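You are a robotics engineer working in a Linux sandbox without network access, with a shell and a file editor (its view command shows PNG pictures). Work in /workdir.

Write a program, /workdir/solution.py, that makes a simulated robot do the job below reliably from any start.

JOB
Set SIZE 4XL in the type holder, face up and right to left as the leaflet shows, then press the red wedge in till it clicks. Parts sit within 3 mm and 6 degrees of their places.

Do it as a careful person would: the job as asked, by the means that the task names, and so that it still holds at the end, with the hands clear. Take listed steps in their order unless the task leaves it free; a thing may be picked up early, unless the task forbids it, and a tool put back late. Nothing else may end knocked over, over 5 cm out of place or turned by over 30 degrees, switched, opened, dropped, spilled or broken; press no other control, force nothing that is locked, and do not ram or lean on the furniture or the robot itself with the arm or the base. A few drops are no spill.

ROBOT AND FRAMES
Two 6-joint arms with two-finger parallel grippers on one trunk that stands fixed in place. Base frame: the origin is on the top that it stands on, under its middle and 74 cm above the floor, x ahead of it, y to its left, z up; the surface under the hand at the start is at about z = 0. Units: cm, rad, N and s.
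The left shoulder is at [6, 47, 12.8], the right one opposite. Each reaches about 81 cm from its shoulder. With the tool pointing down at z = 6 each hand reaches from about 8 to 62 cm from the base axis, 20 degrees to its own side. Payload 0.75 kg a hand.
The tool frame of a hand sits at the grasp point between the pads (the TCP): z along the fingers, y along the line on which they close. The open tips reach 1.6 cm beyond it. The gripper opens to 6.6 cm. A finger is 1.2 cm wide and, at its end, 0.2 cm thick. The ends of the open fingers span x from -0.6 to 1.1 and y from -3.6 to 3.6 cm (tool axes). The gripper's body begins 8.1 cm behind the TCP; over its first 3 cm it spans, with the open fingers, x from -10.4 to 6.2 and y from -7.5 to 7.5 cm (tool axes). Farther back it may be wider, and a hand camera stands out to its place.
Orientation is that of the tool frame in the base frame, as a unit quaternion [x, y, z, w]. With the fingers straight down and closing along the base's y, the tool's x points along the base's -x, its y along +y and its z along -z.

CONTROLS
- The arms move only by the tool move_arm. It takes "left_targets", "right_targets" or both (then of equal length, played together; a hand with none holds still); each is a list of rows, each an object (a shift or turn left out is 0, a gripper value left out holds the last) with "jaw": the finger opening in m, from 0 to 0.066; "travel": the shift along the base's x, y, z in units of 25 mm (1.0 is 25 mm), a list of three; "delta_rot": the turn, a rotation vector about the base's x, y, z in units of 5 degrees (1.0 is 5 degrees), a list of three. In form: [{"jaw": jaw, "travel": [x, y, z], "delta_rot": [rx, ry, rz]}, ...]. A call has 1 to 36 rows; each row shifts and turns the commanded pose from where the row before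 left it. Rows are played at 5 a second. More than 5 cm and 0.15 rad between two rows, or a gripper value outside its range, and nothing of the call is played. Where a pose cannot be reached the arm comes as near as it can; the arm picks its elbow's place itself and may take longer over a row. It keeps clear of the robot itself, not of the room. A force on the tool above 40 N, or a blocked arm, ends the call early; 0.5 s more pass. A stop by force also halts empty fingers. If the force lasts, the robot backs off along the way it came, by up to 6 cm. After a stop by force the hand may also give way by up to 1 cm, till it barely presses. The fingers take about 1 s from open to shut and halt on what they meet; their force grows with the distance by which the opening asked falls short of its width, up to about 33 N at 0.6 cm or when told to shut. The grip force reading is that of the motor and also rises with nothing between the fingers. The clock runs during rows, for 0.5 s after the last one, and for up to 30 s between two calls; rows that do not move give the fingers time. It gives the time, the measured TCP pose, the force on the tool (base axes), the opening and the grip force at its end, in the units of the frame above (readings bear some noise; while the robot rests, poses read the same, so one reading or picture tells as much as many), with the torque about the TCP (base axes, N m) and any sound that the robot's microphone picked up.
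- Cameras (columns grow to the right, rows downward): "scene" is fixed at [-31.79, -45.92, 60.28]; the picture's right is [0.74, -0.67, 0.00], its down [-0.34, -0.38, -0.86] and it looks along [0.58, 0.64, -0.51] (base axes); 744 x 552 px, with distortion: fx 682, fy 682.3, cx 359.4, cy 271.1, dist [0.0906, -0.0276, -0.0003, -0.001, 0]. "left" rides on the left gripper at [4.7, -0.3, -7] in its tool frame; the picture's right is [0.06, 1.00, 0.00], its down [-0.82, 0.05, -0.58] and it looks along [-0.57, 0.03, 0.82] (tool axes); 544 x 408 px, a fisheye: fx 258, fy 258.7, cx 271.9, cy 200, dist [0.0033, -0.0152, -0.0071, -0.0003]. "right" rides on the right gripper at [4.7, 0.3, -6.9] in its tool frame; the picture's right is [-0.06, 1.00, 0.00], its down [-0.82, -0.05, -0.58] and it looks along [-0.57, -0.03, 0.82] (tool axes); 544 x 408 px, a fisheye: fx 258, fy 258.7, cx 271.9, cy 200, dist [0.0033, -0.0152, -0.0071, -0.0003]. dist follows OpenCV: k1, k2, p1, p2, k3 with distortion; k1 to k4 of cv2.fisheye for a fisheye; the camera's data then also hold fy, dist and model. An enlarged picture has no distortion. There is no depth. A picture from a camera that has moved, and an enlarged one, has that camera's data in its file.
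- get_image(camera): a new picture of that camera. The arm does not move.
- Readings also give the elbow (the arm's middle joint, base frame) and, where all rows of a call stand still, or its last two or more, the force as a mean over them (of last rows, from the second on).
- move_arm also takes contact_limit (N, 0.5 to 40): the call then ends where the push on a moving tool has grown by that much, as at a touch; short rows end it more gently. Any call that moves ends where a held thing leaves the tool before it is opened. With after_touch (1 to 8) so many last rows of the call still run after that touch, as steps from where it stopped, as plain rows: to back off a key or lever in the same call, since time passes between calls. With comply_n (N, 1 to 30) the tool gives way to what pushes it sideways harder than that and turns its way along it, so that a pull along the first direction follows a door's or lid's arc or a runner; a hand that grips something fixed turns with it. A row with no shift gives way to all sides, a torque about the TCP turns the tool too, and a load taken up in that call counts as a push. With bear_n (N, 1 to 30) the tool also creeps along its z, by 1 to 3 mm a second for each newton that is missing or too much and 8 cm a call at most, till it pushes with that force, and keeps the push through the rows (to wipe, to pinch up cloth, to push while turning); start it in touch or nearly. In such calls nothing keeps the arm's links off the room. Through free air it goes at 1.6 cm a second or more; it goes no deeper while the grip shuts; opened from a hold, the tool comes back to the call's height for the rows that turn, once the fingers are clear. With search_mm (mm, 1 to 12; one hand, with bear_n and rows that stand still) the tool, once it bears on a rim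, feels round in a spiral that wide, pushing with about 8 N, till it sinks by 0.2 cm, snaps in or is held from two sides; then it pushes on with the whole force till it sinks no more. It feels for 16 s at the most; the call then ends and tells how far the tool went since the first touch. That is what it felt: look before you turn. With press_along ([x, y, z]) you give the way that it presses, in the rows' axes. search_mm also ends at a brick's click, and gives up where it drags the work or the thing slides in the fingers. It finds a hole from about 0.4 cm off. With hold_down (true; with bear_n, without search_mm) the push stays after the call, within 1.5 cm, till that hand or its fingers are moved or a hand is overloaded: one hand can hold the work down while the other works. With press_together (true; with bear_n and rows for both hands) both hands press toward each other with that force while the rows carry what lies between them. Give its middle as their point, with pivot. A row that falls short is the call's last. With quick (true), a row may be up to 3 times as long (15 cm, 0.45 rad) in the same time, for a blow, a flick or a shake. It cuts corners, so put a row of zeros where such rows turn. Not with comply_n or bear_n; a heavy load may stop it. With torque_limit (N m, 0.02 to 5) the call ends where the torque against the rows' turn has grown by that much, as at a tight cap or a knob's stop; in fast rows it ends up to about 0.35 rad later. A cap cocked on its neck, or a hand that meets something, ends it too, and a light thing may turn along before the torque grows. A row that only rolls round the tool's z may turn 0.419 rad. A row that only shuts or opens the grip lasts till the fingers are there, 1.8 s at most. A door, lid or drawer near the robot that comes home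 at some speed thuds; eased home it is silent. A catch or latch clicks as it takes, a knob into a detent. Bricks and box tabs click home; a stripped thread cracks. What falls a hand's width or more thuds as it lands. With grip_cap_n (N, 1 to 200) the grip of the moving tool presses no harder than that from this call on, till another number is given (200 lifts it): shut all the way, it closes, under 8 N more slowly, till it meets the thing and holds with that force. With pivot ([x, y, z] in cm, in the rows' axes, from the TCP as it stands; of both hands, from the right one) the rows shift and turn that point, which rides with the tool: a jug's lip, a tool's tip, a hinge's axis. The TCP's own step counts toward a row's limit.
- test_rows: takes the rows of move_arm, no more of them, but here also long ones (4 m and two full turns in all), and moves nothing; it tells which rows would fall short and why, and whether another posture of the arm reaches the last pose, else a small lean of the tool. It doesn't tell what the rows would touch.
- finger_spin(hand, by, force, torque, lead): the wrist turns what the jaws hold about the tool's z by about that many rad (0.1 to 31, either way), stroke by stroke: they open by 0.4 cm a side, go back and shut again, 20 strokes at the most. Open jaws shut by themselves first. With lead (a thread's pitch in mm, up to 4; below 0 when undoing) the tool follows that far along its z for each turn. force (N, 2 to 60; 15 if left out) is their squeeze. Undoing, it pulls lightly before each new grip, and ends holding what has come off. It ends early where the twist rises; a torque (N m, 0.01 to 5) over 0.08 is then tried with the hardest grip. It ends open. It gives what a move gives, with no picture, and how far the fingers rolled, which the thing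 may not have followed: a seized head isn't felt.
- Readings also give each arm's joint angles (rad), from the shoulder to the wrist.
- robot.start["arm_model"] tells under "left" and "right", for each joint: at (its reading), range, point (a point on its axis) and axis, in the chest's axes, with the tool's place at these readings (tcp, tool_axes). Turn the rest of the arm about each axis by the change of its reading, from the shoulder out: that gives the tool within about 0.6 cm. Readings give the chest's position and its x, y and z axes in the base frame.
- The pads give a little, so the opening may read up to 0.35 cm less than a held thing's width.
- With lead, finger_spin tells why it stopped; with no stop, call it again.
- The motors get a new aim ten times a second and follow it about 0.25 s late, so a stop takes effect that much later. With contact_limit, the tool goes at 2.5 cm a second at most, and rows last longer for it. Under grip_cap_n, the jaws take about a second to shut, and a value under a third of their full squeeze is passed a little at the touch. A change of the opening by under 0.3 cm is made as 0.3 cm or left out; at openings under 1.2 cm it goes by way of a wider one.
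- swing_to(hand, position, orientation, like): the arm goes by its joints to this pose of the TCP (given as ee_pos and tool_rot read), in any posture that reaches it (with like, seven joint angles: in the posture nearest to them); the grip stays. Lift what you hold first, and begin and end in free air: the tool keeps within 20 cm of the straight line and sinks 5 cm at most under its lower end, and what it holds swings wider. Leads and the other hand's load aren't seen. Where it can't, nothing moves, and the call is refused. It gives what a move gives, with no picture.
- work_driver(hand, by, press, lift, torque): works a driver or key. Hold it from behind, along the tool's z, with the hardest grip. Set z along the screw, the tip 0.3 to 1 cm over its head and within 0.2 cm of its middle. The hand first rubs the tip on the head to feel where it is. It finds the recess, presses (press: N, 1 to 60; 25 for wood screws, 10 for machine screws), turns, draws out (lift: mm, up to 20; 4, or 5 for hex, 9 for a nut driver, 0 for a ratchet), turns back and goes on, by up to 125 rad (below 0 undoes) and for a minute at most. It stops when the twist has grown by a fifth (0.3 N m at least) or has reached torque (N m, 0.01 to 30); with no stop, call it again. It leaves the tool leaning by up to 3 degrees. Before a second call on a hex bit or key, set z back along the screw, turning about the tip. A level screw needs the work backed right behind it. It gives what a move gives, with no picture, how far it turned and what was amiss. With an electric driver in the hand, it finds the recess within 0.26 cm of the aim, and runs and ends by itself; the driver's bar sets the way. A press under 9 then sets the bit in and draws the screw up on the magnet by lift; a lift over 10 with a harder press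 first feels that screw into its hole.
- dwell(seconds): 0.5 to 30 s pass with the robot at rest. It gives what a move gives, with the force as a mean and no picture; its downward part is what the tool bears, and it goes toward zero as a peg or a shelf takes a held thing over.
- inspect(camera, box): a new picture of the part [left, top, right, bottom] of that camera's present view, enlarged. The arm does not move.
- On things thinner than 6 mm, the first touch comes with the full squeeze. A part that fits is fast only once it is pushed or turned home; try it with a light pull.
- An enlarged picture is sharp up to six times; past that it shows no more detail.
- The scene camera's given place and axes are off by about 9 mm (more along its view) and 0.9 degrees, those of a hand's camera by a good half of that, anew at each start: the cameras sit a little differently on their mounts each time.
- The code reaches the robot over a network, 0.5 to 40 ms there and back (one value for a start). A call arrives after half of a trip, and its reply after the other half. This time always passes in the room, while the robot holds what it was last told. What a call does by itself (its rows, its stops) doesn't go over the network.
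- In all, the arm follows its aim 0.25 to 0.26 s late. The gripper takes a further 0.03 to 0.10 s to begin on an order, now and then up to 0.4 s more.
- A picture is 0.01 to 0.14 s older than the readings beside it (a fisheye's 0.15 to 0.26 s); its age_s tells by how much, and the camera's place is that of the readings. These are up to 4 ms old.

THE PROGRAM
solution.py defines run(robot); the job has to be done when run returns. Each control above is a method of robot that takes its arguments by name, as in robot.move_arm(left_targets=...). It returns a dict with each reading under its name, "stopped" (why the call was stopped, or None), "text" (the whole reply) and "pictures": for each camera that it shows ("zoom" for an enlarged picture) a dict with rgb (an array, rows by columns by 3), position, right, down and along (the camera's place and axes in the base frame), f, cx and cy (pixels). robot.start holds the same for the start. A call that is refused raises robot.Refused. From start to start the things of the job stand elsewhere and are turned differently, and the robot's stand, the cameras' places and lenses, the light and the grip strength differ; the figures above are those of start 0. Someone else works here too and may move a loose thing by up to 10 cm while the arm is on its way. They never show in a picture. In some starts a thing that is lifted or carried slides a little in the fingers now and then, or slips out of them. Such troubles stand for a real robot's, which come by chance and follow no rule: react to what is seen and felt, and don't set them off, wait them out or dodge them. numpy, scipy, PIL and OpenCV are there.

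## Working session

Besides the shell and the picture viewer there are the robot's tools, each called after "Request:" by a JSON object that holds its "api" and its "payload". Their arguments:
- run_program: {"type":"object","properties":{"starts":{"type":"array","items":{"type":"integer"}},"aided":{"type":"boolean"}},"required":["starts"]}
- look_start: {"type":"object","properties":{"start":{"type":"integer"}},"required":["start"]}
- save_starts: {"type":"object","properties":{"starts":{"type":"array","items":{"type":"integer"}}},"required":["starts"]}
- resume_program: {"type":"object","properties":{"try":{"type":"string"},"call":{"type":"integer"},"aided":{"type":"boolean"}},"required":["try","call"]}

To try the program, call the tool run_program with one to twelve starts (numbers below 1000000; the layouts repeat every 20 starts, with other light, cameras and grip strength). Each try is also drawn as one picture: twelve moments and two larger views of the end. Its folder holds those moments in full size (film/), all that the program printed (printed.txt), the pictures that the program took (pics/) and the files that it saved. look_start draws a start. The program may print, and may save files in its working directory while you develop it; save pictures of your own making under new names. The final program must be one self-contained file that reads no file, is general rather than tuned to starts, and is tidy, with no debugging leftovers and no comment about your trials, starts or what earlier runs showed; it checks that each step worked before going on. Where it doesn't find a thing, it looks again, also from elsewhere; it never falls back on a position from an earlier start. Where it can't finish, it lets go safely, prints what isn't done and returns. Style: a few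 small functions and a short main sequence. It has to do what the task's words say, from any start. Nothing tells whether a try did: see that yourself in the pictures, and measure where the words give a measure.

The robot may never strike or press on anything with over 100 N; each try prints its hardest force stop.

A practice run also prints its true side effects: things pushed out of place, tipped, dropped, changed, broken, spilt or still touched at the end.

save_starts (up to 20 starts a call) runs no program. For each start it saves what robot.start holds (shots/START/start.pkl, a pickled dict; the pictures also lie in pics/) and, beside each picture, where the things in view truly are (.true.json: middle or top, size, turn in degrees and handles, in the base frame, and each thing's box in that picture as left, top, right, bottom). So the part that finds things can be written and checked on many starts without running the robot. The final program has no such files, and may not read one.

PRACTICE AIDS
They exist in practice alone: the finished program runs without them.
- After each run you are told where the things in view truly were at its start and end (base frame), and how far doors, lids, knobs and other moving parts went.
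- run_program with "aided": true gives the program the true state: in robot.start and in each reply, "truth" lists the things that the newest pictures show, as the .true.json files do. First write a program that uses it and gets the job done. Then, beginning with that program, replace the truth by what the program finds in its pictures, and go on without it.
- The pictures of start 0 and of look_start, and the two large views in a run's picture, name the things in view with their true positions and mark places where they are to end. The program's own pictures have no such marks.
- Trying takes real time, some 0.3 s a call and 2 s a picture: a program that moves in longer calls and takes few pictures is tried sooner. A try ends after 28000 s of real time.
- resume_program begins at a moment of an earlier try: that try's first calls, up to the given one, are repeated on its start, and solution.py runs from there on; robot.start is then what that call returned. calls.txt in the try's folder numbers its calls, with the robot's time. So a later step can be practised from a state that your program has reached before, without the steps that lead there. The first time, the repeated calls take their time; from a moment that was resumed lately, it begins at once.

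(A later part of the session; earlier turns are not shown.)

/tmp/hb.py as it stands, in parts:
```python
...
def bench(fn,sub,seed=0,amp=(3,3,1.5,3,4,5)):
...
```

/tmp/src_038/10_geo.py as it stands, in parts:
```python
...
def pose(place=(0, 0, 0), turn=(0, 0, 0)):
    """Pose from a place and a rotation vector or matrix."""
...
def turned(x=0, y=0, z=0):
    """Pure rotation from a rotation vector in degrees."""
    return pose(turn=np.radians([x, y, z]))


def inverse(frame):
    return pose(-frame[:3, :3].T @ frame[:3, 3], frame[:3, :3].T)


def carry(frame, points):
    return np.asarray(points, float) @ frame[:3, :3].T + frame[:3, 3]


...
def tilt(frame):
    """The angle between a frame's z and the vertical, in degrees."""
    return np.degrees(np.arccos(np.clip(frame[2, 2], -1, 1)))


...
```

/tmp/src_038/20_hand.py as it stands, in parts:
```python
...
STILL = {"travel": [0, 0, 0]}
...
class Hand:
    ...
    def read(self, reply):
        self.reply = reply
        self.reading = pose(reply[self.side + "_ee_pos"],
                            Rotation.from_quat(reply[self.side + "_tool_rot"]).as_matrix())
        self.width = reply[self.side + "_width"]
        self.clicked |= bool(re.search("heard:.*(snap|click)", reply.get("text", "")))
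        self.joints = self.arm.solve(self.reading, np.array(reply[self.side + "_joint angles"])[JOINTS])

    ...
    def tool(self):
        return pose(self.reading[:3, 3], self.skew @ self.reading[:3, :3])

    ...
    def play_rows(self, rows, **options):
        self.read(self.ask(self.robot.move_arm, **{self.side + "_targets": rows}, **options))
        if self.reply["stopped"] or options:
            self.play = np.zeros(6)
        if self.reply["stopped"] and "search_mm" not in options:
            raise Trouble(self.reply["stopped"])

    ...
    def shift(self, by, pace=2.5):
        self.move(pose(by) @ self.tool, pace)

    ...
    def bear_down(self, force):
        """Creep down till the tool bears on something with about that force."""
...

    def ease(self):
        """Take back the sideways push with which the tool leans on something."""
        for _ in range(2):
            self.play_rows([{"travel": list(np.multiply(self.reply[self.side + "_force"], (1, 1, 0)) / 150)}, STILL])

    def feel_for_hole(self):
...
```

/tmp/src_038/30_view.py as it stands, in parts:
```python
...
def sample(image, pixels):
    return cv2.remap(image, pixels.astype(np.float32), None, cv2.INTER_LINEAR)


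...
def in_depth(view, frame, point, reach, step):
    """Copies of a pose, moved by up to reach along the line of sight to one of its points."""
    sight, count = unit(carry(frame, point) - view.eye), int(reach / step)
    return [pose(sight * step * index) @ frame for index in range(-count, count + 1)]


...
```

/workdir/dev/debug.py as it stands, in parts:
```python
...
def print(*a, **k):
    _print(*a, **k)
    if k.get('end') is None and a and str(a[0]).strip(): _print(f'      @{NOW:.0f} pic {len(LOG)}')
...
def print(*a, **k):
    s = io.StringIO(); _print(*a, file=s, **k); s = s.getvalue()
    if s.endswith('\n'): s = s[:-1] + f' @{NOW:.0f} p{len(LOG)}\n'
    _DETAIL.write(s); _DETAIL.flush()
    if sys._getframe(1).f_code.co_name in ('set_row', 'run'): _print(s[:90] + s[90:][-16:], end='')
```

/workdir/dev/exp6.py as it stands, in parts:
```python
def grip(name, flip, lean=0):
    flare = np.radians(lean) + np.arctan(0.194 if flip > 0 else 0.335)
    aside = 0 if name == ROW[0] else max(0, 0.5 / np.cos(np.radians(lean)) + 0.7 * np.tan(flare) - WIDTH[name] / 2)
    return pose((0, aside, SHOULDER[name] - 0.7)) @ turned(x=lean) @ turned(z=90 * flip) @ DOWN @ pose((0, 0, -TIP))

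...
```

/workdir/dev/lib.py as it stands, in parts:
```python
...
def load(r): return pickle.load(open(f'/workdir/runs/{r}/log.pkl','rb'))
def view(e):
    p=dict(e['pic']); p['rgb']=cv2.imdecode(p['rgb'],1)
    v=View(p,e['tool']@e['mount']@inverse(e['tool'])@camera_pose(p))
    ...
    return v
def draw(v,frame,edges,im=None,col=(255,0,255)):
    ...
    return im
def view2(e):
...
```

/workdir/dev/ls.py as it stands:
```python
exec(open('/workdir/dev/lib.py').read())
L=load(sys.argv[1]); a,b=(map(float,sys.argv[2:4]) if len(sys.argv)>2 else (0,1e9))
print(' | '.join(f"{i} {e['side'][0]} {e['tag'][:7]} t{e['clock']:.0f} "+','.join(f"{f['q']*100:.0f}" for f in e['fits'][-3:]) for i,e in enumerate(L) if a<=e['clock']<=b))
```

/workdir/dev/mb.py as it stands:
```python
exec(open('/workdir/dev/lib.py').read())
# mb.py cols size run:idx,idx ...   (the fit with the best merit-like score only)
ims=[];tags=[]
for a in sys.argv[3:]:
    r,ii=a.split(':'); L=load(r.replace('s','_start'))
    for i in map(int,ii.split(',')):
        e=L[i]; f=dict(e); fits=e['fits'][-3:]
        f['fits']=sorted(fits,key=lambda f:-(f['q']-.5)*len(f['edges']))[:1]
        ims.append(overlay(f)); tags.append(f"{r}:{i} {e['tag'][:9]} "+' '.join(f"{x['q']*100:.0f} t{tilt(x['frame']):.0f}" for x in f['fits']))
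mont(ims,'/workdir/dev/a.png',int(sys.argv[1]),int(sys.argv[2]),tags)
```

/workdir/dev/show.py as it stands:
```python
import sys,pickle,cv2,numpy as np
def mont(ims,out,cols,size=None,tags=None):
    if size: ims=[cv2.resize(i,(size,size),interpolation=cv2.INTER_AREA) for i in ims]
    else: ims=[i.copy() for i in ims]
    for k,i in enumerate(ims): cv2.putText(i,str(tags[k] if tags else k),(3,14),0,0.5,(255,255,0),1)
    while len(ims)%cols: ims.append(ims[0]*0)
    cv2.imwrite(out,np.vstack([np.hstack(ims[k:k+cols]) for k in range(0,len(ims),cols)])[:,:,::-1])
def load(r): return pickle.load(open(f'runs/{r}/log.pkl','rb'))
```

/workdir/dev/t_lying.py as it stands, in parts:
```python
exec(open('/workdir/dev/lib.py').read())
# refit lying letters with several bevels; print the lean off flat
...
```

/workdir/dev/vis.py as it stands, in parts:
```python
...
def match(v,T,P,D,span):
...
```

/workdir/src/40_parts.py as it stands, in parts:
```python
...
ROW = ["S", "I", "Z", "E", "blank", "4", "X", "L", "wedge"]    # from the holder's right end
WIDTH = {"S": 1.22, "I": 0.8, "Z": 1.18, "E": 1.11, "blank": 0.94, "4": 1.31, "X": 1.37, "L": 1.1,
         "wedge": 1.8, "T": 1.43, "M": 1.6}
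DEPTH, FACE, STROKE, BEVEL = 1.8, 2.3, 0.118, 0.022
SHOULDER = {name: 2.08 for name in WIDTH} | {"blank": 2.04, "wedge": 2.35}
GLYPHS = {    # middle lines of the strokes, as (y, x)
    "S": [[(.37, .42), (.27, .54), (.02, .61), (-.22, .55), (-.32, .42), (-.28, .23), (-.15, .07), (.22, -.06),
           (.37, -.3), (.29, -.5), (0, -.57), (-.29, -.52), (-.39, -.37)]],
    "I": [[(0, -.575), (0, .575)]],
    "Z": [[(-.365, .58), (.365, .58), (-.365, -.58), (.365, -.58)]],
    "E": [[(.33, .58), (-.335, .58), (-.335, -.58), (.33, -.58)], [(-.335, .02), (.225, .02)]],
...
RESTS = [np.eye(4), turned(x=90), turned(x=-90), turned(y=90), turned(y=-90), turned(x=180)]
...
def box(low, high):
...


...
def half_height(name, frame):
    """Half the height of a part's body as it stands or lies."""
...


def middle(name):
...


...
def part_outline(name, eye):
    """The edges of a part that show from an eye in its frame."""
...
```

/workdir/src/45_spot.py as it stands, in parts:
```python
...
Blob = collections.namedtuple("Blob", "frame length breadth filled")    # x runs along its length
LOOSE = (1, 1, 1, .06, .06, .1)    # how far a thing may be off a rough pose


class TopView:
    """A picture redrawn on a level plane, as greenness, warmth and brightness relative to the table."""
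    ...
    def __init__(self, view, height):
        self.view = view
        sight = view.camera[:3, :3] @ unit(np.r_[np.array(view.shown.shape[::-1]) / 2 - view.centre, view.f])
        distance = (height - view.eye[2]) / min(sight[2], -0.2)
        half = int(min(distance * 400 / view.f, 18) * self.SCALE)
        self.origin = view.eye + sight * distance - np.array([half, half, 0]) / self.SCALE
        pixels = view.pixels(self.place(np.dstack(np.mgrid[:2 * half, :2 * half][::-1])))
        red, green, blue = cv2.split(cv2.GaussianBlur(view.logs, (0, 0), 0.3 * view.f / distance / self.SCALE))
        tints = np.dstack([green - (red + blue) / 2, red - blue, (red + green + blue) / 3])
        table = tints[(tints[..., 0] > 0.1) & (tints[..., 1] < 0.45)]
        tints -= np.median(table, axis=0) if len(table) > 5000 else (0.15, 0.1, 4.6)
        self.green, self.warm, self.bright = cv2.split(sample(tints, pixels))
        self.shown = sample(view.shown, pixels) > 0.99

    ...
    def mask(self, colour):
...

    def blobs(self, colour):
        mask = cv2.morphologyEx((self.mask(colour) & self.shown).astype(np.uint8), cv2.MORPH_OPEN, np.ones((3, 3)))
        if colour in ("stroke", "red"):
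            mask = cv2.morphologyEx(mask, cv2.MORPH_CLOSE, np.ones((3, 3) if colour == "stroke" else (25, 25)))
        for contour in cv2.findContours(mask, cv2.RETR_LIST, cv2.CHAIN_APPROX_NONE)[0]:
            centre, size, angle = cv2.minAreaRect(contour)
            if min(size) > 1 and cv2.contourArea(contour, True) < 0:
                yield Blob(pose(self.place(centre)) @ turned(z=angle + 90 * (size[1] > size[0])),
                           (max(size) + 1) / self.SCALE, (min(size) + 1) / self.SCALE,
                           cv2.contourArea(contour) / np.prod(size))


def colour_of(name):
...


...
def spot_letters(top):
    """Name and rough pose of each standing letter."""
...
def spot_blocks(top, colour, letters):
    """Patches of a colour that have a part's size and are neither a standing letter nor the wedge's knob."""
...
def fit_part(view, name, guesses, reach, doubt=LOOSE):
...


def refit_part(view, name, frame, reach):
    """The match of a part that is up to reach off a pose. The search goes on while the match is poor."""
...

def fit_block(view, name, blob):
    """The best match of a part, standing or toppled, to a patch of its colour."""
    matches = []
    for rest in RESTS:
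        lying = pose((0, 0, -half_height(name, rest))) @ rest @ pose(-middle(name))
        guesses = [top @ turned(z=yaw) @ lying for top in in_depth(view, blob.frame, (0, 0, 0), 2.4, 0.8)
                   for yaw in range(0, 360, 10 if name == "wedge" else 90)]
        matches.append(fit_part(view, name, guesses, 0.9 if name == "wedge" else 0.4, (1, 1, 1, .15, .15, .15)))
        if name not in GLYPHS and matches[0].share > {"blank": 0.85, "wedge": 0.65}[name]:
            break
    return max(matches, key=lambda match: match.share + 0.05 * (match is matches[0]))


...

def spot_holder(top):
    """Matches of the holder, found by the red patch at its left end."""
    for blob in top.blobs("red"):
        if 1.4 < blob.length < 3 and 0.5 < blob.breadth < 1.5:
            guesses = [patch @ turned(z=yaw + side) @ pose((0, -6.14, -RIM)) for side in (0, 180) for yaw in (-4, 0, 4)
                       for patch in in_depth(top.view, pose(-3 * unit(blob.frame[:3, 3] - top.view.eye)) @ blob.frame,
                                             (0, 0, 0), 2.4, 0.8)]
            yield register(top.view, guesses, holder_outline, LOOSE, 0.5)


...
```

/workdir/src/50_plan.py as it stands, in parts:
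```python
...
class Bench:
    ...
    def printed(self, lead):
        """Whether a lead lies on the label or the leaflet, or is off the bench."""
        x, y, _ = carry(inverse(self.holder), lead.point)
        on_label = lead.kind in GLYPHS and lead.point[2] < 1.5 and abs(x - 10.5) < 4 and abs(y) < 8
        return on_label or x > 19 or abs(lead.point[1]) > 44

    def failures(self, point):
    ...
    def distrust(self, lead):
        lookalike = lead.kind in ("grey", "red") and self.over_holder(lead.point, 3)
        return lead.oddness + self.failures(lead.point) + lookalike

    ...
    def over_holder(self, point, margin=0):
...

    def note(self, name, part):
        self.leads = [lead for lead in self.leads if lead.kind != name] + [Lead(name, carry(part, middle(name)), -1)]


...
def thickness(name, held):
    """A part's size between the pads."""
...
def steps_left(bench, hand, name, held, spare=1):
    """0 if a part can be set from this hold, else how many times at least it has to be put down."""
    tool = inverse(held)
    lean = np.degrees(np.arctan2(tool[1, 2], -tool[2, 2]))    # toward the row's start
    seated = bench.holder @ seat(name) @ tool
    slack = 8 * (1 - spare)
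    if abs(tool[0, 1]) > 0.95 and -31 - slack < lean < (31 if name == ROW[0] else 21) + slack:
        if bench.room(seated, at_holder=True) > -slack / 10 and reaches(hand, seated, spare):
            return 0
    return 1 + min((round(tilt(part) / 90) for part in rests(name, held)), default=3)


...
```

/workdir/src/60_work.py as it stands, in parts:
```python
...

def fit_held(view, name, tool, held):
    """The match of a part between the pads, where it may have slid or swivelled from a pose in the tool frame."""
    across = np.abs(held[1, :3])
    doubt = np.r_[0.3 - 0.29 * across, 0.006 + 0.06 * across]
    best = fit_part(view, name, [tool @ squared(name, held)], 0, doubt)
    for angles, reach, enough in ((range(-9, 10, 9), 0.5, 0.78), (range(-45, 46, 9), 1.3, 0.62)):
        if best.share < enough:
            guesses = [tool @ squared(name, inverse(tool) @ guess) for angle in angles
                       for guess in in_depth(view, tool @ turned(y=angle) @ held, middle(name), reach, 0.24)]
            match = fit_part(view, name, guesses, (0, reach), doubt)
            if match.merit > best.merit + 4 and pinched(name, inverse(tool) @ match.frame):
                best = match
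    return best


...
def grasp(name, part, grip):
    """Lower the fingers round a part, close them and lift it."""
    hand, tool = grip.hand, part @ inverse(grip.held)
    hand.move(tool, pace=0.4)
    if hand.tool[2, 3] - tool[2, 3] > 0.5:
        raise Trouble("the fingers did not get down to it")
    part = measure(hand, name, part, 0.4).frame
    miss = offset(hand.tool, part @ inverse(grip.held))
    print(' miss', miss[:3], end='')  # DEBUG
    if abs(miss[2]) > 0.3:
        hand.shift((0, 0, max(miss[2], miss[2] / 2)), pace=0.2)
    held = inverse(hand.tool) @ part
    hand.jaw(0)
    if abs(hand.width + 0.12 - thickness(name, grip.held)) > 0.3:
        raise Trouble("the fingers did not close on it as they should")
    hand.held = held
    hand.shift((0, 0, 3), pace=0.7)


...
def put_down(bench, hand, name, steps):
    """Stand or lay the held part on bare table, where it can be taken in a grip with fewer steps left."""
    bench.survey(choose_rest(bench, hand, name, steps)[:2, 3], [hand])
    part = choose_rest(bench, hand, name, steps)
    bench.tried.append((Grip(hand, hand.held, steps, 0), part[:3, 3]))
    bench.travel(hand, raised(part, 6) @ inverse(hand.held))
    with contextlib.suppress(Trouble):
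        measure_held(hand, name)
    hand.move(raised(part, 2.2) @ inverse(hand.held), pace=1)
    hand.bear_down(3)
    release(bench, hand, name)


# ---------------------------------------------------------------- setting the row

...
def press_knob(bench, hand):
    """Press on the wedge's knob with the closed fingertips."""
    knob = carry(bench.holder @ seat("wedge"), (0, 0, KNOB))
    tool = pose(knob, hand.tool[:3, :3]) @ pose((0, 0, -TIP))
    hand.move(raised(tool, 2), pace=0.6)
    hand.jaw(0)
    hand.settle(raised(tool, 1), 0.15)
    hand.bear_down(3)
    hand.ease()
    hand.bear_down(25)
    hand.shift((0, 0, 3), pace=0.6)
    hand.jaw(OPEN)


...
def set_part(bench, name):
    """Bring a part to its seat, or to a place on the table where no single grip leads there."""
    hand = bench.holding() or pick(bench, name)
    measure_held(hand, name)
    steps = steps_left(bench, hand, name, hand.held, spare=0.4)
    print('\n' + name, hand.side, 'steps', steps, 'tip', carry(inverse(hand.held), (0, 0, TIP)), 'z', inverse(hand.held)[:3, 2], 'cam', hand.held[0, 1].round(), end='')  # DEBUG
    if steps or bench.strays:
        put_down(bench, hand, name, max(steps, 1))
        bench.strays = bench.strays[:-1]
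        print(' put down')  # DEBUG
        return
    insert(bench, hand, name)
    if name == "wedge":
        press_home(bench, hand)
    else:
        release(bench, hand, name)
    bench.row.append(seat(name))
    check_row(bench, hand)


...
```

View /workdir/dev/a.png

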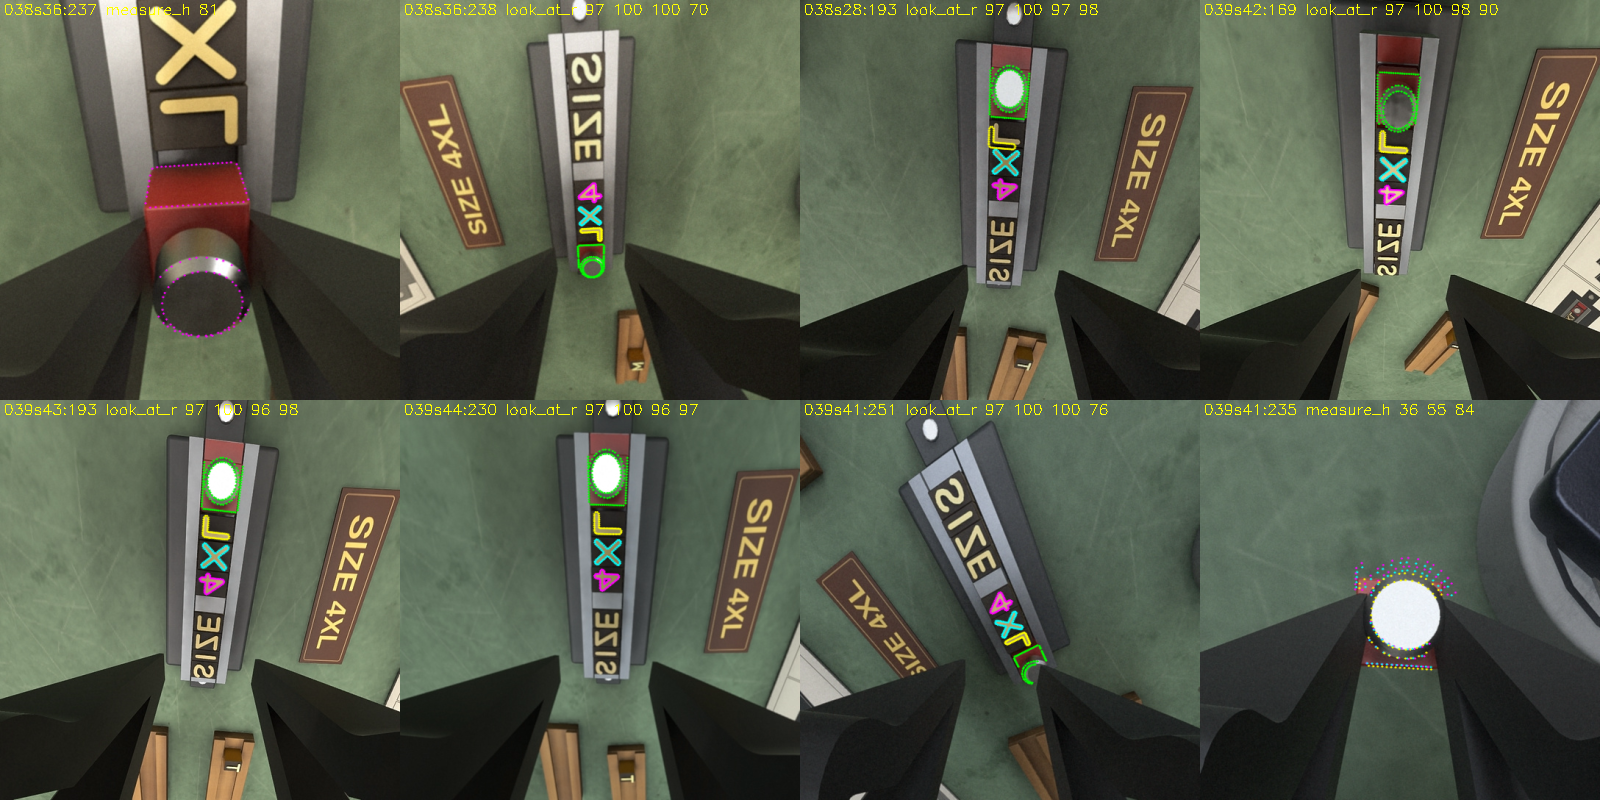

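```bash
cd /workdir; export OMP_NUM_THREADS=1; for s in 41 42 43 44; do echo == $s; cut -c1-330 runs/039_start$s/detail.txt | sed -E 's/ H0.[0-9]* s[0-9]+ .* (@[0-9]+ p[0-9]+)$/ ..\1/; s/ H0.[0-9]* s[0-9]+ .*/ ../' | grep -v "^ miss [^a-zA-Z]*$" | cut -c1-170; done; python dev/ls.py 039_start41 355 940
```

```text
== 41
 miss [ 0.03 -0.07  0.04]S: DEV DROP at [ 18. -33.   5.] @119 p23
S right steps 0 tip [ 0.01 -0.13  1.42] z [-0. -0. -1.] cam 1.0 ..@185 p35
I left steps 0 tip [-0.01  0.05  1.32] z [ 0.   -0.34 -0.94] cam 1.0 ..@251 p47
Z right steps 0 tip [-0.    0.11  1.38] z [ 0. -0. -1.] cam -1.0 ..@317 p59
E left steps 0 tip [-0.01  0.04  1.29] z [ 0.   -0.16 -0.99] cam 1.0 H0.81 s83E: DEV DROP at [19. -7. 12.] @355 p68
E: stopped in row 5 (right hand): the force on the tool passed its limit at 40 N (the readings are from after the stop); the commanded pose is now the measured one @578 p
E right steps 2 tip [-0.01 -0.24  1.14] z [ 0.51 -0.86  0.  ] cam 1.0 put down @736 p130
E right steps 2 tip [ 0.   -0.25  0.9 ] z [-0.   -1.    0.01] cam 0.0 put down @784 p139
E right steps 1 tip [-0.01 -0.13  0.96] z [ 0.   -0.78 -0.63] cam 1.0 put down @832 p147
E right steps 0 tip [-0.   -0.01  1.43] z [ 0.   -0.01 -1.  ] cam -1.0 ..@906 p161
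blank left steps 0 tip [-0.    0.14  1.25] z [-0.   -0.17 -0.99] cam 1.0blank: DEV DROP at [19. 17. 12.] @938 p167
 miss [ 0.19  0.09 -0.45]blank: the fingers did not close on it as they should @964 p172
blank left steps 0 tip [-0.01  0.16  1.39] z [ 0.   -0.36 -0.93] cam 1.0 ..@1026 p184
 miss [ 0.07 -0.03 -0.08]4: DEV DROP at [ 28. -22.   7.] @1054 p189
4 right steps 0 tip [-0.   -0.02  1.48] z [ 0.  0. -1.] cam -1.0 ..@1113 p201
X left steps 0 tip [-0.02  0.15  1.31] z [ 0.01  0.01 -1.  ] cam 1.0 ..@1191 p213
L right steps 0 tip [ 0.01 -0.02  1.29] z [-0.   -0.18 -0.98] cam 1.0 ..@1268 p226
 miss [-0.08 -0.08 -0.07]wedge: DEV DROP at [ 9. -3.  4.] @1314 p235

wedge left steps 0 tip [0.03 0.05 3.41] z [-0.01 -0.53 -0.85] cam -1.0 ..
The row is set and the wedge has clicked. @1472 p252
== 42
S: it is not where it was @110 p20
S right steps 0 tip [ 0.01 -0.18  1.11] z [-0. -0. -1.] cam 1.0 H0.96S: DEV DROP at [34. -4. 12.] @152 p29
S right steps 2 tip [-0.18  0.01  1.12] z [ 1.   -0.   -0.02] cam 0.0 put down @224 p41
S right steps 1 tip [-0.17 -0.    0.79] z [ 0.7   0.   -0.71] cam -0.0 put down @281 p49
S right steps 0 tip [0.02 0.08 1.42] z [-0.  0. -1.] cam 1.0 ..@348 p61
 miss [ 0.08 -0.08  0.08]I: DEV DROP at [40. 11.  5.] @388 p68
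I left steps 0 tip [-0.    0.06  1.34] z [ 0.   -0.33 -0.95] cam 1.0 ..@460 p80
Z right steps 0 tip [-0.01  0.22  1.32] z [ 0.   -0.17 -0.99] cam -1.0 ..@534 p93
E left steps 0 tip [-0.   -0.23  1.1 ] z [ 0.   -0.17 -0.99] cam 1.0 ..@613 p106
blank left steps 0 tip [-0.01  0.21  1.36] z [ 0.   -0.16 -0.99] cam 1.0 ..@676 p119
4 right steps 0 tip [0.01 0.31 1.41] z [-0.01 -0.01 -1.  ] cam 1.0 ..@739 p131
X left steps 0 tip [-0.01 -0.04  1.34] z [ 0.    0.02 -1.  ] cam 1.0 ..@806 p144
L right steps 0 tip [-0.01  0.04  1.43] z [ 0.    0.18 -0.98] cam -1.0 ..@880 p156
wedge left steps 0 tip [-0.01 -0.07  1.53] z [ 0.  0. -1.] cam 1.0 ..@968 p170
The row is set and the wedge has clicked. @978 p170
== 43
S right steps 0 tip [0.01 0.11 1.14] z [-0.   -0.01 -1.  ] cam -1.0 ..@161 p30
I left steps 0 tip [0.01 0.33 1.41] z [-0.  0. -1.] cam -1.0 ..@231 p42
Z right steps 0 tip [-0.    0.    1.34] z [ 0. -0. -1.] cam -1.0 ..@280 p53

Z right steps 0 tip [0.01 0.13 2.03] z [ 0.   -0.01 -1.  ] cam -1.0 ..@310 p60
E left steps 0 tip [0.01 0.06 1.28] z [-0.   -0.01 -1.  ] cam -1.0 H0.97 s84E: DEV DROP at [29.  3.  9.] @358 p69
E left steps 0 tip [-0.01  0.24  1.33] z [ 0.   -0.01 -1.  ] cam 1.0 ..@414 p81
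blank left steps 0 tip [0.   0.21 1.09] z [-0.   -0.02 -1.  ] cam -1.0 ..@486 p95
4 right steps 0 tip [0.   0.19 1.39] z [-0.    0.17 -0.99] cam -1.04: DEV DROP at [ 40. -17.  14.] @516 p101
4 right steps 2 tip [-0.01 -0.21  1.08] z [-0.   -0.94  0.33] cam -0.0 put down @565 p109
4 right steps 1 tip [-0.   -0.03  1.  ] z [ 0.   -0.79 -0.62] cam 1.0 put down @618 p117
4: it is not where it was @654 p122
4 right steps 0 tip [0.   0.31 1.3 ] z [-0.    0.33 -0.94] cam -1.0 ..@729 p136
X left steps 0 tip [-0.01 -0.02  1.45] z [ 0.   -0.02 -1.  ] cam 1.0 ..@792 p148
 miss [-0.04  0.15 -0.16]L: DEV DROP at [ 28. -20.   6.] @817 p153
L: it is not where it was @839 p156
L right steps 0 tip [0.   0.37 1.38] z [-0.    0.34 -0.94] cam -1.0 ..@909 p168
 miss [-0.19  0.    0.02]wedge: DEV DROP at [15.  2.  5.] @951 p176
wedge: it does not show in the fingers @956 p177
wedge: it does not show in the fingers @961 p178
wedge left steps 0 tip [ 0.   -0.02  1.53] z [-0.    0.01 -1.  ] cam 1.0 ..@1048 p194
The row is set and the wedge has clicked. @1057 p194
== 44
S right steps 0 tip [0.   0.07 1.26] z [-0. -0. -1.] cam -1.0 ..@170 p31
I left steps 0 tip [0.   0.29 1.31] z [-0.    0.01 -1.  ] cam -1.0 H0.95 s65I: DEV DROP at [29.  1. 11.] @218 p40
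I right steps 0 tip [-0.    0.12  1.27] z [ 0.  0. -1.] cam -1.0 ..@293 p57
 miss [ 0.01 -0.03  0.05]Z: DEV DROP at [ 14. -16.   5.] @314 p62
Z right steps 0 tip [ 0.   -0.01  1.45] z [ 0. -0. -1.] cam 1.0 ..@376 p74
E left steps 0 tip [-0.01 -0.04  1.39] z [ 0.   -0.17 -0.98] cam 1.0 ..@450 p89
blank left steps 2 tip [-0.17 -0.01  0.94] z [ 1.    0.   -0.06] cam -0.0 put down @517 p100
blank left steps 0 tip [-0.    0.3   1.21] z [ 0.   -0.01 -1.  ] cam -1.0 ..@576 p112
4 right steps 0 tip [-0.    0.13  1.38] z [ 0.    0.18 -0.98] cam -1.0 ..@644 p124
 miss [-0.05  0.04  0.11]X: DEV DROP at [17. 31.  6.] @673 p129
X left steps 0 tip [ 0.   -0.14  1.31] z [-0.  0. -1.] cam -1.0 ..@764 p143
L: it is not where it was @788 p147
L: it is not where it was @818 p152
L right steps 0 tip [0.01 0.53 1.39] z [-0.    0.34 -0.94] cam 1.0 H0.97 s85L: DEV DROP at [29.  7.  9.] @919 p169
L left steps 2 tip [ 0.   -0.41  1.16] z [ 0.   -1.   -0.01] cam -0.0 put down @985 p179
L right steps 2 tip [-0.   -0.23  0.99] z [ 0.   -1.   -0.01] cam 0.0 put down @1043 p187
L right steps 1 tip [-0.01  0.02  1.06] z [ 0.    0.8  -0.61] cam -1.0 put down @1095 p195
 miss [ 0.1  -0.04 -0.22]L: stopped in row 6 (left hand): the held thing left the tool; the commanded pose is now the measured one @1143 p202
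L left steps 0 tip [0.01 0.01 1.47] z [-0.    0.01 -1.  ] cam -1.0 ..@1232 p217
wedge left steps 0 tip [-0.   0.3  1.4] z [-0.    0.01 -1.  ] cam 1.0 ..@1301 p231
The row is set and the wedge has clicked. @1310 p231
68 r examine t371 64,68,70 | 69 r survey t374  | 70 r examine t377 56,57,63 | 71 r examine t381 60,58,55 | 72 r survey t384  | 73 r survey t389  | 74 r examine t394 60,62,63 | 75 r examine t398 60,63,64 | 76 r survey t402  | 77 l survey t411  | 78 r survey t421  | 79 r survey t427  | 80 r survey t431  | 81 l survey t441  | 82 r survey t446  | 83 l survey t449  | 84 l survey t453  | 85 r survey t461  | 86 l survey t470  | 87 l survey t476  | 88 l survey t479  | 89 l survey t480  | 90 l survey t484  | 91 l survey t489  | 92 r survey t497  | 93 l survey t505  | 94 l survey t508  | 95 r survey t513  | 96 l survey t518  | 97 r survey t527  | 98 r survey t530  | 99 r survey t537  | 100 l survey t547  | 101 r survey t557  | 102 r survey t563  | 103 r examine t568 59,62,62 | 104 r examine t571 68,99,94 | 105 r examine t571 51,48 | 106 r examine t584  | 107 r survey t586  | 108 r examine t589 48,49,57 | 109 r survey t594  | 110 r survey t599  | 111 r survey t604  | 112 l survey t615  | 113 l survey t619  | 114 r survey t630  | 115 r survey t637  | 116 l survey t645  | 117 r survey t653  | 118 r survey t657  | 119 l survey t661  | 120 l survey t667  | 121 r survey t675  | 122 r examine t682 75,75,97 | 123 r examine t682  | 124 r measure t689 25,100 | 125 r measure t692 89 | 126 r measure t694 92 | 127 r measure t696 78 | 128 r survey t712  | 129 r measure t722 87 | 130 r examine t744 70,74,89 | 131 r examine t744  | 132 r measure t749 92 | 133 r measure t751 77,82,82 | 134 r measure t754 82,82,81 | 135 r measure t756 77,76,79 | 136 r measure t759 76,77 | 137 r survey t762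  | 138 r measure t770 77,77 | 139 r examine t785 69,72,91 | 140 r examine t785  | 141 r measure t797 9,100 | 142 r measure t800 80,81,88 | 143 r measure t802 89 | 144 r measure t804 80 | 145 r survey t811  | 146 r measure t818 67,69 | 147 r examine t838 97 | 148 r examine t838 86,67 | 149 r measure t852 52,99 | 150 r measure t855 96 | 151 r measure t857 92 | 152 r measure t860 87 | 153 r holder_ t868 76,82,85 | 154 r holder_ t874 92,77,69 | 155 r measure t874 48,81 | 156 r holder_ t882 73 | 157 r measure t882 76,77 | 158 r holder_ t891 87 | 159 r measure t891 78 | 160 r look_at t906 100,99,98 | 161 l examine t919 100,100 | 162 l examine t919 92,72 | 163 l measure t928 62,99 | 164 l measure t933 97 | 165 l measure t934 95 | 166 l measure t937 85
```

```bash
cd /workdir; export OMP_NUM_THREADS=1; python dev/mb.py 4 400 039s41:68,70,103,104,105,106,122,124 039s43:122,156 039s44:147,152; python dev/ls.py 039_start43 640 660;  python dev/ls.py 039_start44 770 820
```

```text
119 l examine t644 98 | 120 l examine t644 93,53 | 121 l measure t654 0,1,5
143 l examine t770 44,38,57 | 144 r examine t783 60,59,59 | 145 r examine t783 50,36 | 146 r measure t788 45,43,50 | 147 r examine t799 43,42,40 | 148 r survey t803  | 149 r examine t806 54,56,55 | 150 r examine t806 52,40 | 151 r measure t818 45,54,55
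```

View /workdir/dev/a.png

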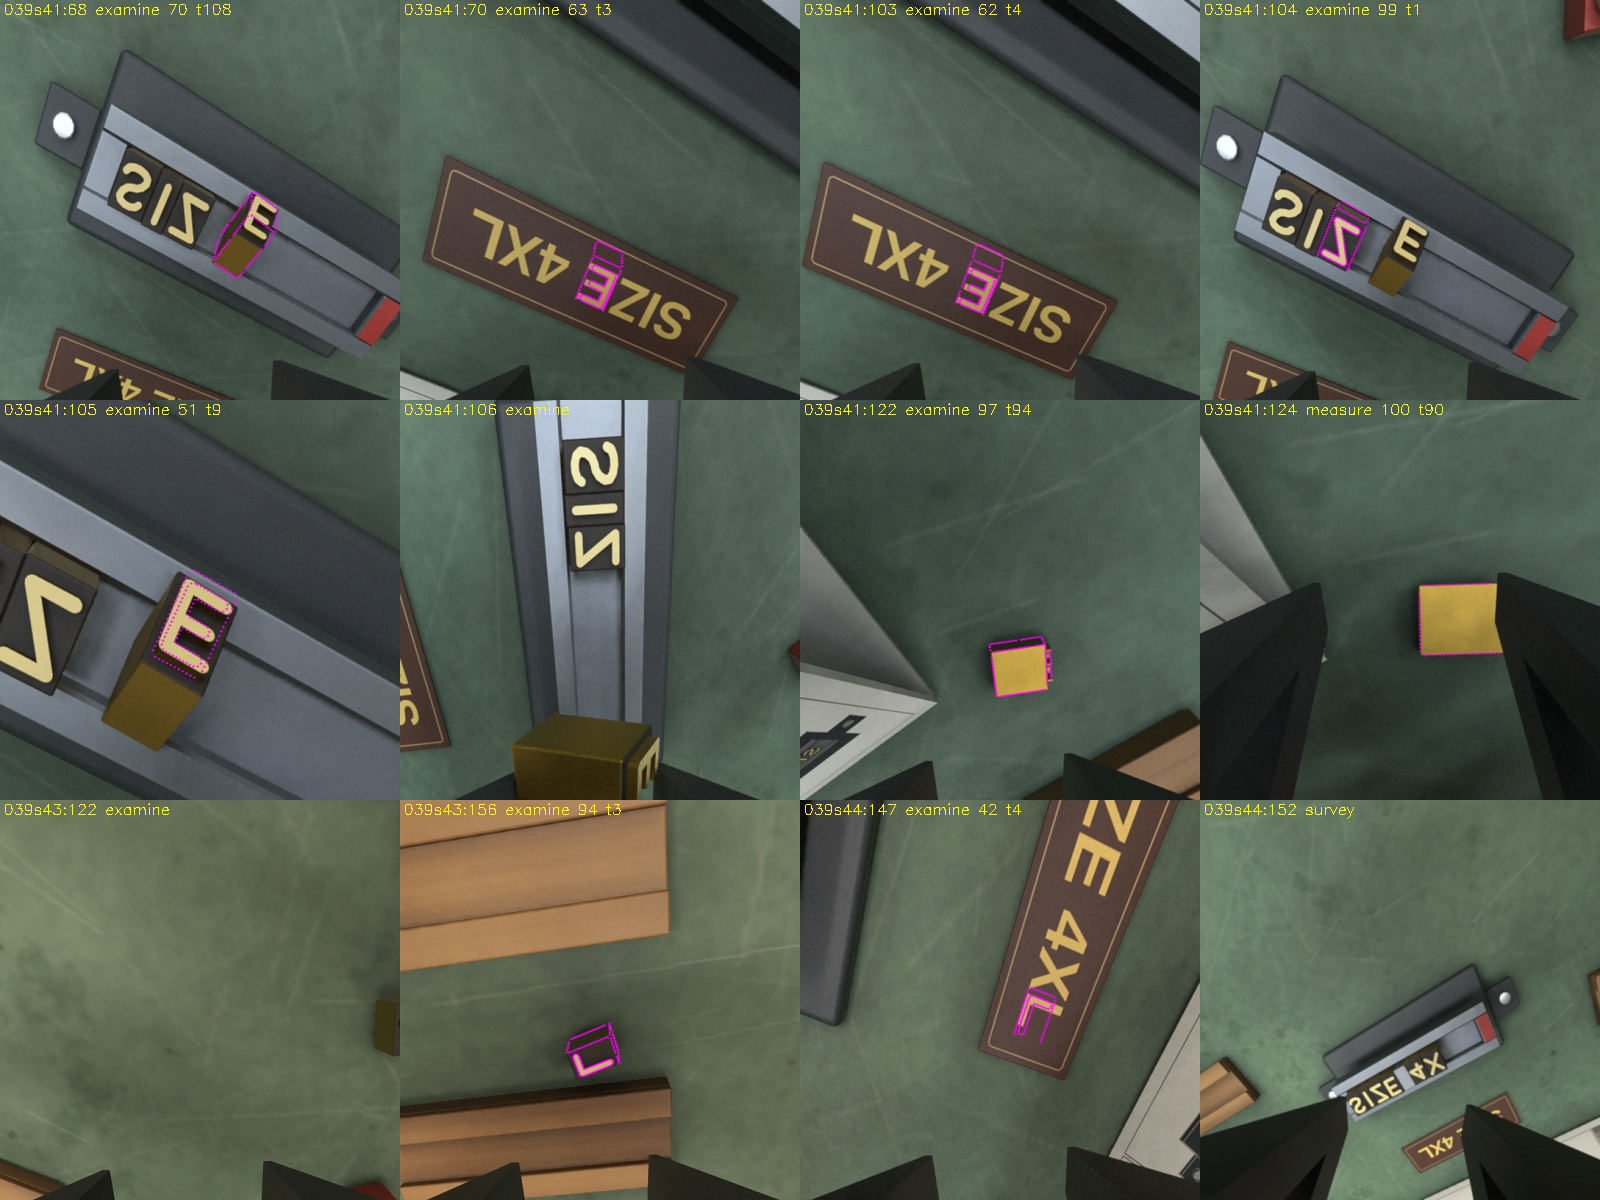

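```bash
cd /workdir; export OMP_NUM_THREADS=1; cat > dev/t_read.py <<'E'
exec(open('/workdir/dev/lib.py').read())
import os
R=[]
for d in sorted(glob.glob('/workdir/runs/03[1289]*_start*')):
    run=os.path.basename(d); L=load(run)
    for i,e in enumerate(L):
        if e['tag']=='examine' and not(L[i-1]['tag']=='examine' and abs(L[i-1]['clock']-e['clock'])<.01):
            v=view2(e); top=TopView(v,e['point'][2])
            want=ROW[min(len(e['row']),8)]
            for l,f in spot_letters(top):
                if l==want:
                    m=refit_part(v,l,f,.75); p=carry(inverse(e['holder']),carry(m.frame,(0,0,FACE)))
                    R.append(m.share)
                    if m.share<.88: print(run[1:].replace('_start','s'),i,l,f'{m.share*100:.0f} tilt {tilt(m.frame):.0f}',p,flush=True)
print(len(R))
E
timeout 560 python dev/t_read.py
```

```text
31s10 17 S 88 tilt 0 [  9.92 -23.02   3.59]
31s10 29 I 52 tilt 5 [10.74  3.42  2.38]
31s10 102 L 44 tilt 6 [ 9.86 -4.42  3.08]
31s11 32 I 86 tilt 1 [ 0.1  13.92  2.39]
31s11 111 L 55 tilt 2 [ 9.75 -2.92  3.18]
31s2 29 I 50 tilt 6 [10.62  2.27  3.16]
31s2 106 L 53 tilt 6 [ 9.99 -3.68  4.44]
31s4 109 L 53 tilt 1 [ 9.38 -6.06  2.42]
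31s7 107 4 86 tilt 1 [ -0.49 -22.97   2.31]
31s7 119 X 42 tilt 2 [ 9.46 -3.37  2.78]
31s7 132 L 59 tilt 5 [ 9.38 -4.79  2.97]
31s9 29 I 59 tilt 3 [10.09  4.37 -0.26]
32s19 29 I 85 tilt 4 [10.71 15.66  1.81]
32s19 105 L 44 tilt 7 [ 9.3  -4.2   2.66]
32s19 106 L 86 tilt 1 [ -1.39 -18.29   1.88]
32s23 30 I 83 tilt 3 [ 8.54 18.19  2.57]
32s23 133 L 61 tilt 3 [10.03 -4.82  4.97]
32s26 29 I 52 tilt 2 [9.29 4.08 2.21]
32s26 29 I 46 tilt 2 [ 9.43 -2.25  2.05]
32s26 113 L 87 tilt 1 [  0.31 -27.27   1.66]
32s33 108 L 38 tilt 2 [11.39 -2.31  1.43]
32s34 126 L 87 tilt 2 [ -0.32 -21.22   2.34]
38s20 17 S 86 tilt 2 [  5.17 -32.92   2.01]
38s20 125 X 52 tilt 2 [ 9.51 -1.47  3.31]
38s20 138 L 56 tilt 5 [ 9.53 -3.62  3.01]
38s28 29 I 59 tilt 7 [9.91 3.43 2.91]
38s32 41 Z 86 tilt 1 [-10.83 -10.4    2.48]
38s35 17 S 85 tilt 8 [ -1.42 -27.05   2.4 ]
38s35 129 L 69 tilt 7 [ 8.4  -4.7   5.95]
38s35 132 L 42 tilt 6 [ 9.41 -4.43  2.57]
38s35 134 L 42 tilt 4 [ 9.63 -5.16  3.3 ]
38s35 136 L 55 tilt 5 [ 8.41 -5.12  4.05]
38s35 138 L 45 tilt 2 [ 8.25 -4.61  4.32]
38s35 145 L 88 tilt 2 [-18.55 -18.12   3.36]
38s36 29 I 74 tilt 7 [3.39 5.61 6.23]
38s36 29 I 60 tilt 1 [10.99  2.67  2.89]
38s36 29 I 51 tilt 7 [10.31 -3.07  4.13]
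38s36 31 I 57 tilt 4 [11.04  2.93  1.01]
38s36 177 4 82 tilt 3 [ -3.17 -10.01   2.06]
38s36 191 X 60 tilt 4 [11.23 -3.63  3.13]
39s41 70 E 63 tilt 3 [9.68 1.55 2.8 ]
39s41 71 E 61 tilt 2 [-0.95  0.69  4.84]
39s41 74 E 63 tilt 2 [9.62 1.56 2.75]
39s41 75 E 64 tilt 2 [-0.89  0.77  4.56]
39s41 103 E 63 tilt 3 [9.62 1.57 2.74]
39s41 104 E 68 tilt 7 [-0.96  1.08  2.57]
39s41 108 E 64 tilt 10 [9.86 1.5  2.37]
39s41 213 L 39 tilt 4 [10.08 -3.7   2.82]
39s42 62 I 45 tilt 3 [10.05  2.68  2.61]
39s42 93 E 52 tilt 4 [10.19  0.46  2.23]
39s42 131 X 59 tilt 9 [10.15 -3.06  4.  ]
39s43 148 L 77 tilt 6 [  5.9  -15.89   0.79]
39s43 153 L 88 tilt 3 [  0.53 -24.72   0.98]
39s44 40 I 53 tilt 4 [9.45 2.49 2.9 ]
39s44 42 I 58 tilt 11 [10.02  2.71  2.84]
39s44 42 I 38 tilt 4 [10.78 -3.33  2.77]
39s44 43 I 88 tilt 2 [-7.55 -3.35  1.96]
39s44 74 E 61 tilt 7 [9.95 1.08 3.16]
39s44 143 L 62 tilt 2 [ 8.79 -4.54  2.82]
39s44 144 L 62 tilt 1 [ 8.96 -7.47  4.66]
39s44 147 L 43 tilt 4 [ 9.84 -6.33  0.98]
39s44 149 L 67 tilt 4 [ 8.42 -7.16  2.4 ]
39s44 157 L 62 tilt 4 [ 9.68 -6.91  2.36]
39s44 202 L 86 tilt 1 [-13.63  -4.28   3.33]
238
```

```bash
cd /workdir; export OMP_NUM_THREADS=1; python - <<'E'
def sub(f,a,b,n=1):
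    s=open(f).read(); assert s.count(a)==n,(f,a,s.count(a)); open(f,'w').write(s.replace(a,b))
f='src/45_spot.py'
s=open(f).read(); a=s.index('def fit_block('); b=s.index('def spot_holder(')
open(f,'w').write(s[:a]+'''def fit_block(view, name, blob, leans):
    """The best match of a part, standing or toppled, to a patch of its colour that leans by one of some angles."""
    matches = []
    for (x, y), rest in itertools.product(leans, RESTS):
        lying = pose((0, 0, -half_height(name, rest))) @ rest @ pose(-middle(name))
        guesses = [top @ turned(x=x, y=y) @ turned(z=yaw) @ lying
                   for top in in_depth(view, blob.frame, (0, 0, 0), 2.4, 0.8)
                   for yaw in range(0, 360, 10 if name == "wedge" else 90)]
        matches.append(fit_part(view, name, guesses, 0.9 if name == "wedge" else 0.4, (1, 1, 1, .15, .15, .15)))
        if name not in GLYPHS and matches[0].share > {"blank": 0.85, "wedge": 0.65}[name]:
            break
    best = max(matches, key=lambda match: match.share + 0.05 * (match is matches[0]))
    return refit_part(view, name, best.frame, 0.75)


def convincing(top, name, match):
    """Whether a match is good enough. A plain block is easily mistaken, the more so if it does not stand."""
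    if name == "wedge" or tilt(match.frame) < 30:
        return match.share > (0.65 if name == "wedge" else 0.79)
    half = np.array([DEPTH, WIDTH[name], SHOULDER[name]]) / 2
    up = match.frame[2, :3] * (1, 1, match.frame[2, 2] < 0)
    upper_side = np.where(np.abs(up) == np.abs(up).max(), half * np.sign(up), box(-half / 2, half / 2)) + middle(name)
    return match.share > 0.85 and top.share(colour_of(name), carry(match.frame, upper_side)) > 0.4


def recognise(top, name, letters):
    """The pose of a part in a close picture in which these letters stand, or None."""
    blobs = sorted(spot_blocks(top, colour_of(name), [letter for letter in letters if letter[0] != name]),
                   key=lambda blob: np.linalg.norm(blob.frame[:3, 3] - top.middle))
    for matches in ((refit_part(top.view, name, frame, 0.75) for letter, frame in letters if letter == name),
                    (fit_block(top.view, name, blob, [(0, 0)]) for blob in blobs),
                    (fit_block(top.view, name, blob, LEANS) for blob in blobs[:1])):
        matches = [match for match in matches if convincing(top, name, match)]
        if matches:
            return max(matches, key=lambda match: match.share).frame
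    return None


'''+s[b:])
sub(f,'''LOOSE = (1, 1, 1, .06, .06, .1)    # how far a thing may be off a rough pose
''','''LOOSE = (1, 1, 1, .06, .06, .1)    # how far a thing may be off a rough pose
LEANS = [lean for angle in (25, -25, 50, -50) for lean in ((angle, 0), (0, angle))]    # of a part propped on something
''')
sub(f,'''        self.origin = view.eye + sight * distance - np.array([half, half, 0]) / self.SCALE
''','''        self.middle = view.eye + sight * distance
        self.origin = self.middle - np.array([half, half, 0]) / self.SCALE
''')
sub(f,'''    def blobs(self, colour):''','''    def share(self, colour, points):
        """The share of some points that show in a colour."""
        sights = points - self.view.eye
        places = self.view.eye + sights * (self.origin[2] - self.view.eye[2]) / sights[:, 2:]
        return sample(self.mask(colour).astype(np.float32), (places - self.origin)[None, :, :2] * self.SCALE).mean()

    def blobs(self, colour):''')
f='src/50_plan.py'
sub(f,'''        x, y, _ = carry(inverse(self.holder), lead.point)
        on_label = lead.kind in GLYPHS and lead.point[2] < 1.5 and abs(x - 10.5) < 4 and abs(y) < 8
        return on_label or x > 19 or abs(lead.point[1]) > 44
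''','''        on_label = lead.kind in GLYPHS and lead.point[2] < 1.5 and self.over_label(lead.point)
        return on_label or carry(inverse(self.holder), lead.point)[0] > 19 or abs(lead.point[1]) > 44
''')
sub(f,'''        lookalike = lead.kind in ("grey", "red") and self.over_holder(lead.point, 3)
''','''        lookalike = self.over_holder(lead.point, 3) if lead.kind in ("grey", "red") else self.over_label(lead.point)
''')
sub(f,'''    def note(self''','''    def over_label(self, point):
        return (np.abs(carry(inverse(self.holder), point)[:2] - (10.5, 0)) < (4, 8)).all()

    def note(self''')
sub(f,'''    if abs(tool[0, 1]) > 0.95 and -31 - slack < lean < (31 if name == ROW[0] else 21) + slack:
''','''    least, most = {ROW[0]: (-31, 31), "wedge": (-11, 11)}.get(name, (-31, 21))
    if abs(tool[0, 1]) > 0.95 and least - slack < lean < most + slack:
''')
f='src/60_work.py'
sub(f,'''    if abs(hand.width + 0.12 - thickness(name, grip.held)) > 0.3:
''','''    if not on_its_sides(hand, name, grip.held):
''')
sub(f,'''def fit_held(''','''def on_its_sides(hand, name, held):
    """Whether the closed pads are as far apart as the sides of a part."""
    return abs(hand.width + 0.12 - thickness(name, held)) < 0.3


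def fit_held(''')
sub(f,'''    if steps or bench.strays:
''','''    if steps or bench.strays or not on_its_sides(hand, name, hand.held):
''')
sub(f,'''    hand.bear_down(3)
    hand.ease()
    hand.bear_down(25)
    hand.shift((0, 0, 3), pace=0.6)
''','''    hand.bear_down(3)
    hand.press(25)
    hand.shift((0, 0, 3), pace=0.6)
''')
sub(f,'''    hand.ease()
    hand.bear_down(17)
''','''    hand.press(17)
''')
f='src/20_hand.py'
sub(f,'''    def ease(self):
        """Take back the sideways push with which the tool leans on something."""
        for _ in range(2):
            self.play_rows([{"travel": list(np.multiply(self.reply[self.side + "_force"], (1, 1, 0)) / 150)}, STILL])
''','''    def press(self, force):
        """Take back the sideways push on what the tool bears on, press straight down and ease off again."""
        for _ in range(2):
            self.play_rows([{"travel": list(np.multiply(self.reply[self.side + "_force"], (1, 1, 0)) / 150)}, STILL])
        self.bear_down(force)
        self.play_rows([STILL] * 25, bear_n=2, press_along=[0, 0, -1])
''')
sub(f,'''        self.clicked |= bool(re.search("heard:.*(snap|click)", reply.get("text", "")))
''','''        for sound in re.findall("snap|click|pop", "".join(re.findall("heard:.*", reply.get("text", "")))):
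            self.clicked = sound != "pop"
''')
E
cat > /tmp/t1.py <<'E'
exec(open('/workdir/dev/lib.py').read())
ims=[];tags=[]
for run,name,ii in (('039_start41','E',(68,71,75,104,108,122)),('032_start23','X',(69,70)),('038_start36','4',(88,109,114)),('039_start44','L',(149,))):
  L=load(run)
  for i in ii:
    e=L[i]; v=view2(e); t=time.time(); top=TopView(v,e['point'][2]); letters=list(spot_letters(top)); part=recognise(top,name,letters)
    print(run,i,[l for l,_ in letters],None if part is None else (carry(part,middle(name)),round(tilt(part))),round(time.time()-t,1))
    ims.append(v.rgb if part is None else draw(v,part,part_outline(name,carry(inverse(part),v.eye)))); tags.append(f'{run[-2:]}:{i}')
mont(ims,'/workdir/dev/a.png',4,400,tags)
E
python /tmp/t1.py; python dev/ls.py 032_start23 600 800
```

```text
039_start41 68 ['Z', 'I', 'S'] (array([17.88, -6.46,  6.96]), 136) 4.2
039_start41 71 ['E', 'Z', 'I', 'S'] None 0.5
039_start41 75 ['E', 'Z', 'I', 'S'] None 0.4
039_start41 104 ['E', 'Z', 'I', 'S'] None 0.4
039_start41 108 ['E', 'X', 'L'] None 0.5
039_start41 122 [] (array([ 36.23, -23.33,   0.63]), 94) 0.4
032_start23 69 [] None 0.0
032_start23 70 [] None 0.0
038_start36 88 ['T'] (array([ 29.25, -20.09,   2.03]), 86) 0.4
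038_start36 109 [] (array([ 32.42, -32.61,   0.74]), 100) 0.4
038_start36 114 [] (array([ 26.78, -17.65,   3.52]), 176) 0.4
039_start44 149 ['E', 'X', 'L'] None 0.4
108 r examine t606  | 109 l survey t615  | 110 l survey t616  | 111 l survey t623  | 112 l examine t628 99 | 113 l examine t628 97,97 | 114 l measure t635 96 | 115 l measure t638 97 | 116 l measure t639 99 | 117 l measure t642 88 | 118 l survey t647  | 119 l measure t656 83 | 120 l examine t678 100 | 121 l examine t678 100,100 | 122 l measure t683 87 | 123 l measure t686 82,91 | 124 l measure t688 88 | 125 l measure t690 88 | 126 l measure t693 83 | 127 l holder_ t698 93,93 | 128 l holder_ t702 80 | 129 l measure t702 81 | 130 l holder_ t707 64 | 131 l measure t707 92 | 132 l look_at t722 98,97,100 | 133 r examine t736 53,52,62 | 134 r examine t740 89 | 135 r examine t740 82,60 | 136 r measure t747 95 | 137 r measure t749 78,78,78 | 138 r measure t751 79,78,77 | 139 r measure t754 91 | 140 r holder_ t762 48,82,88 | 141 r holder_ t769 73 | 142 r measure t769 91 | 143 r holder_ t776 72 | 144 r measure t776 91 | 145 r holder_ t784 75 | 146 r measure t784 88 | 147 r look_at t799 97,100,98
```

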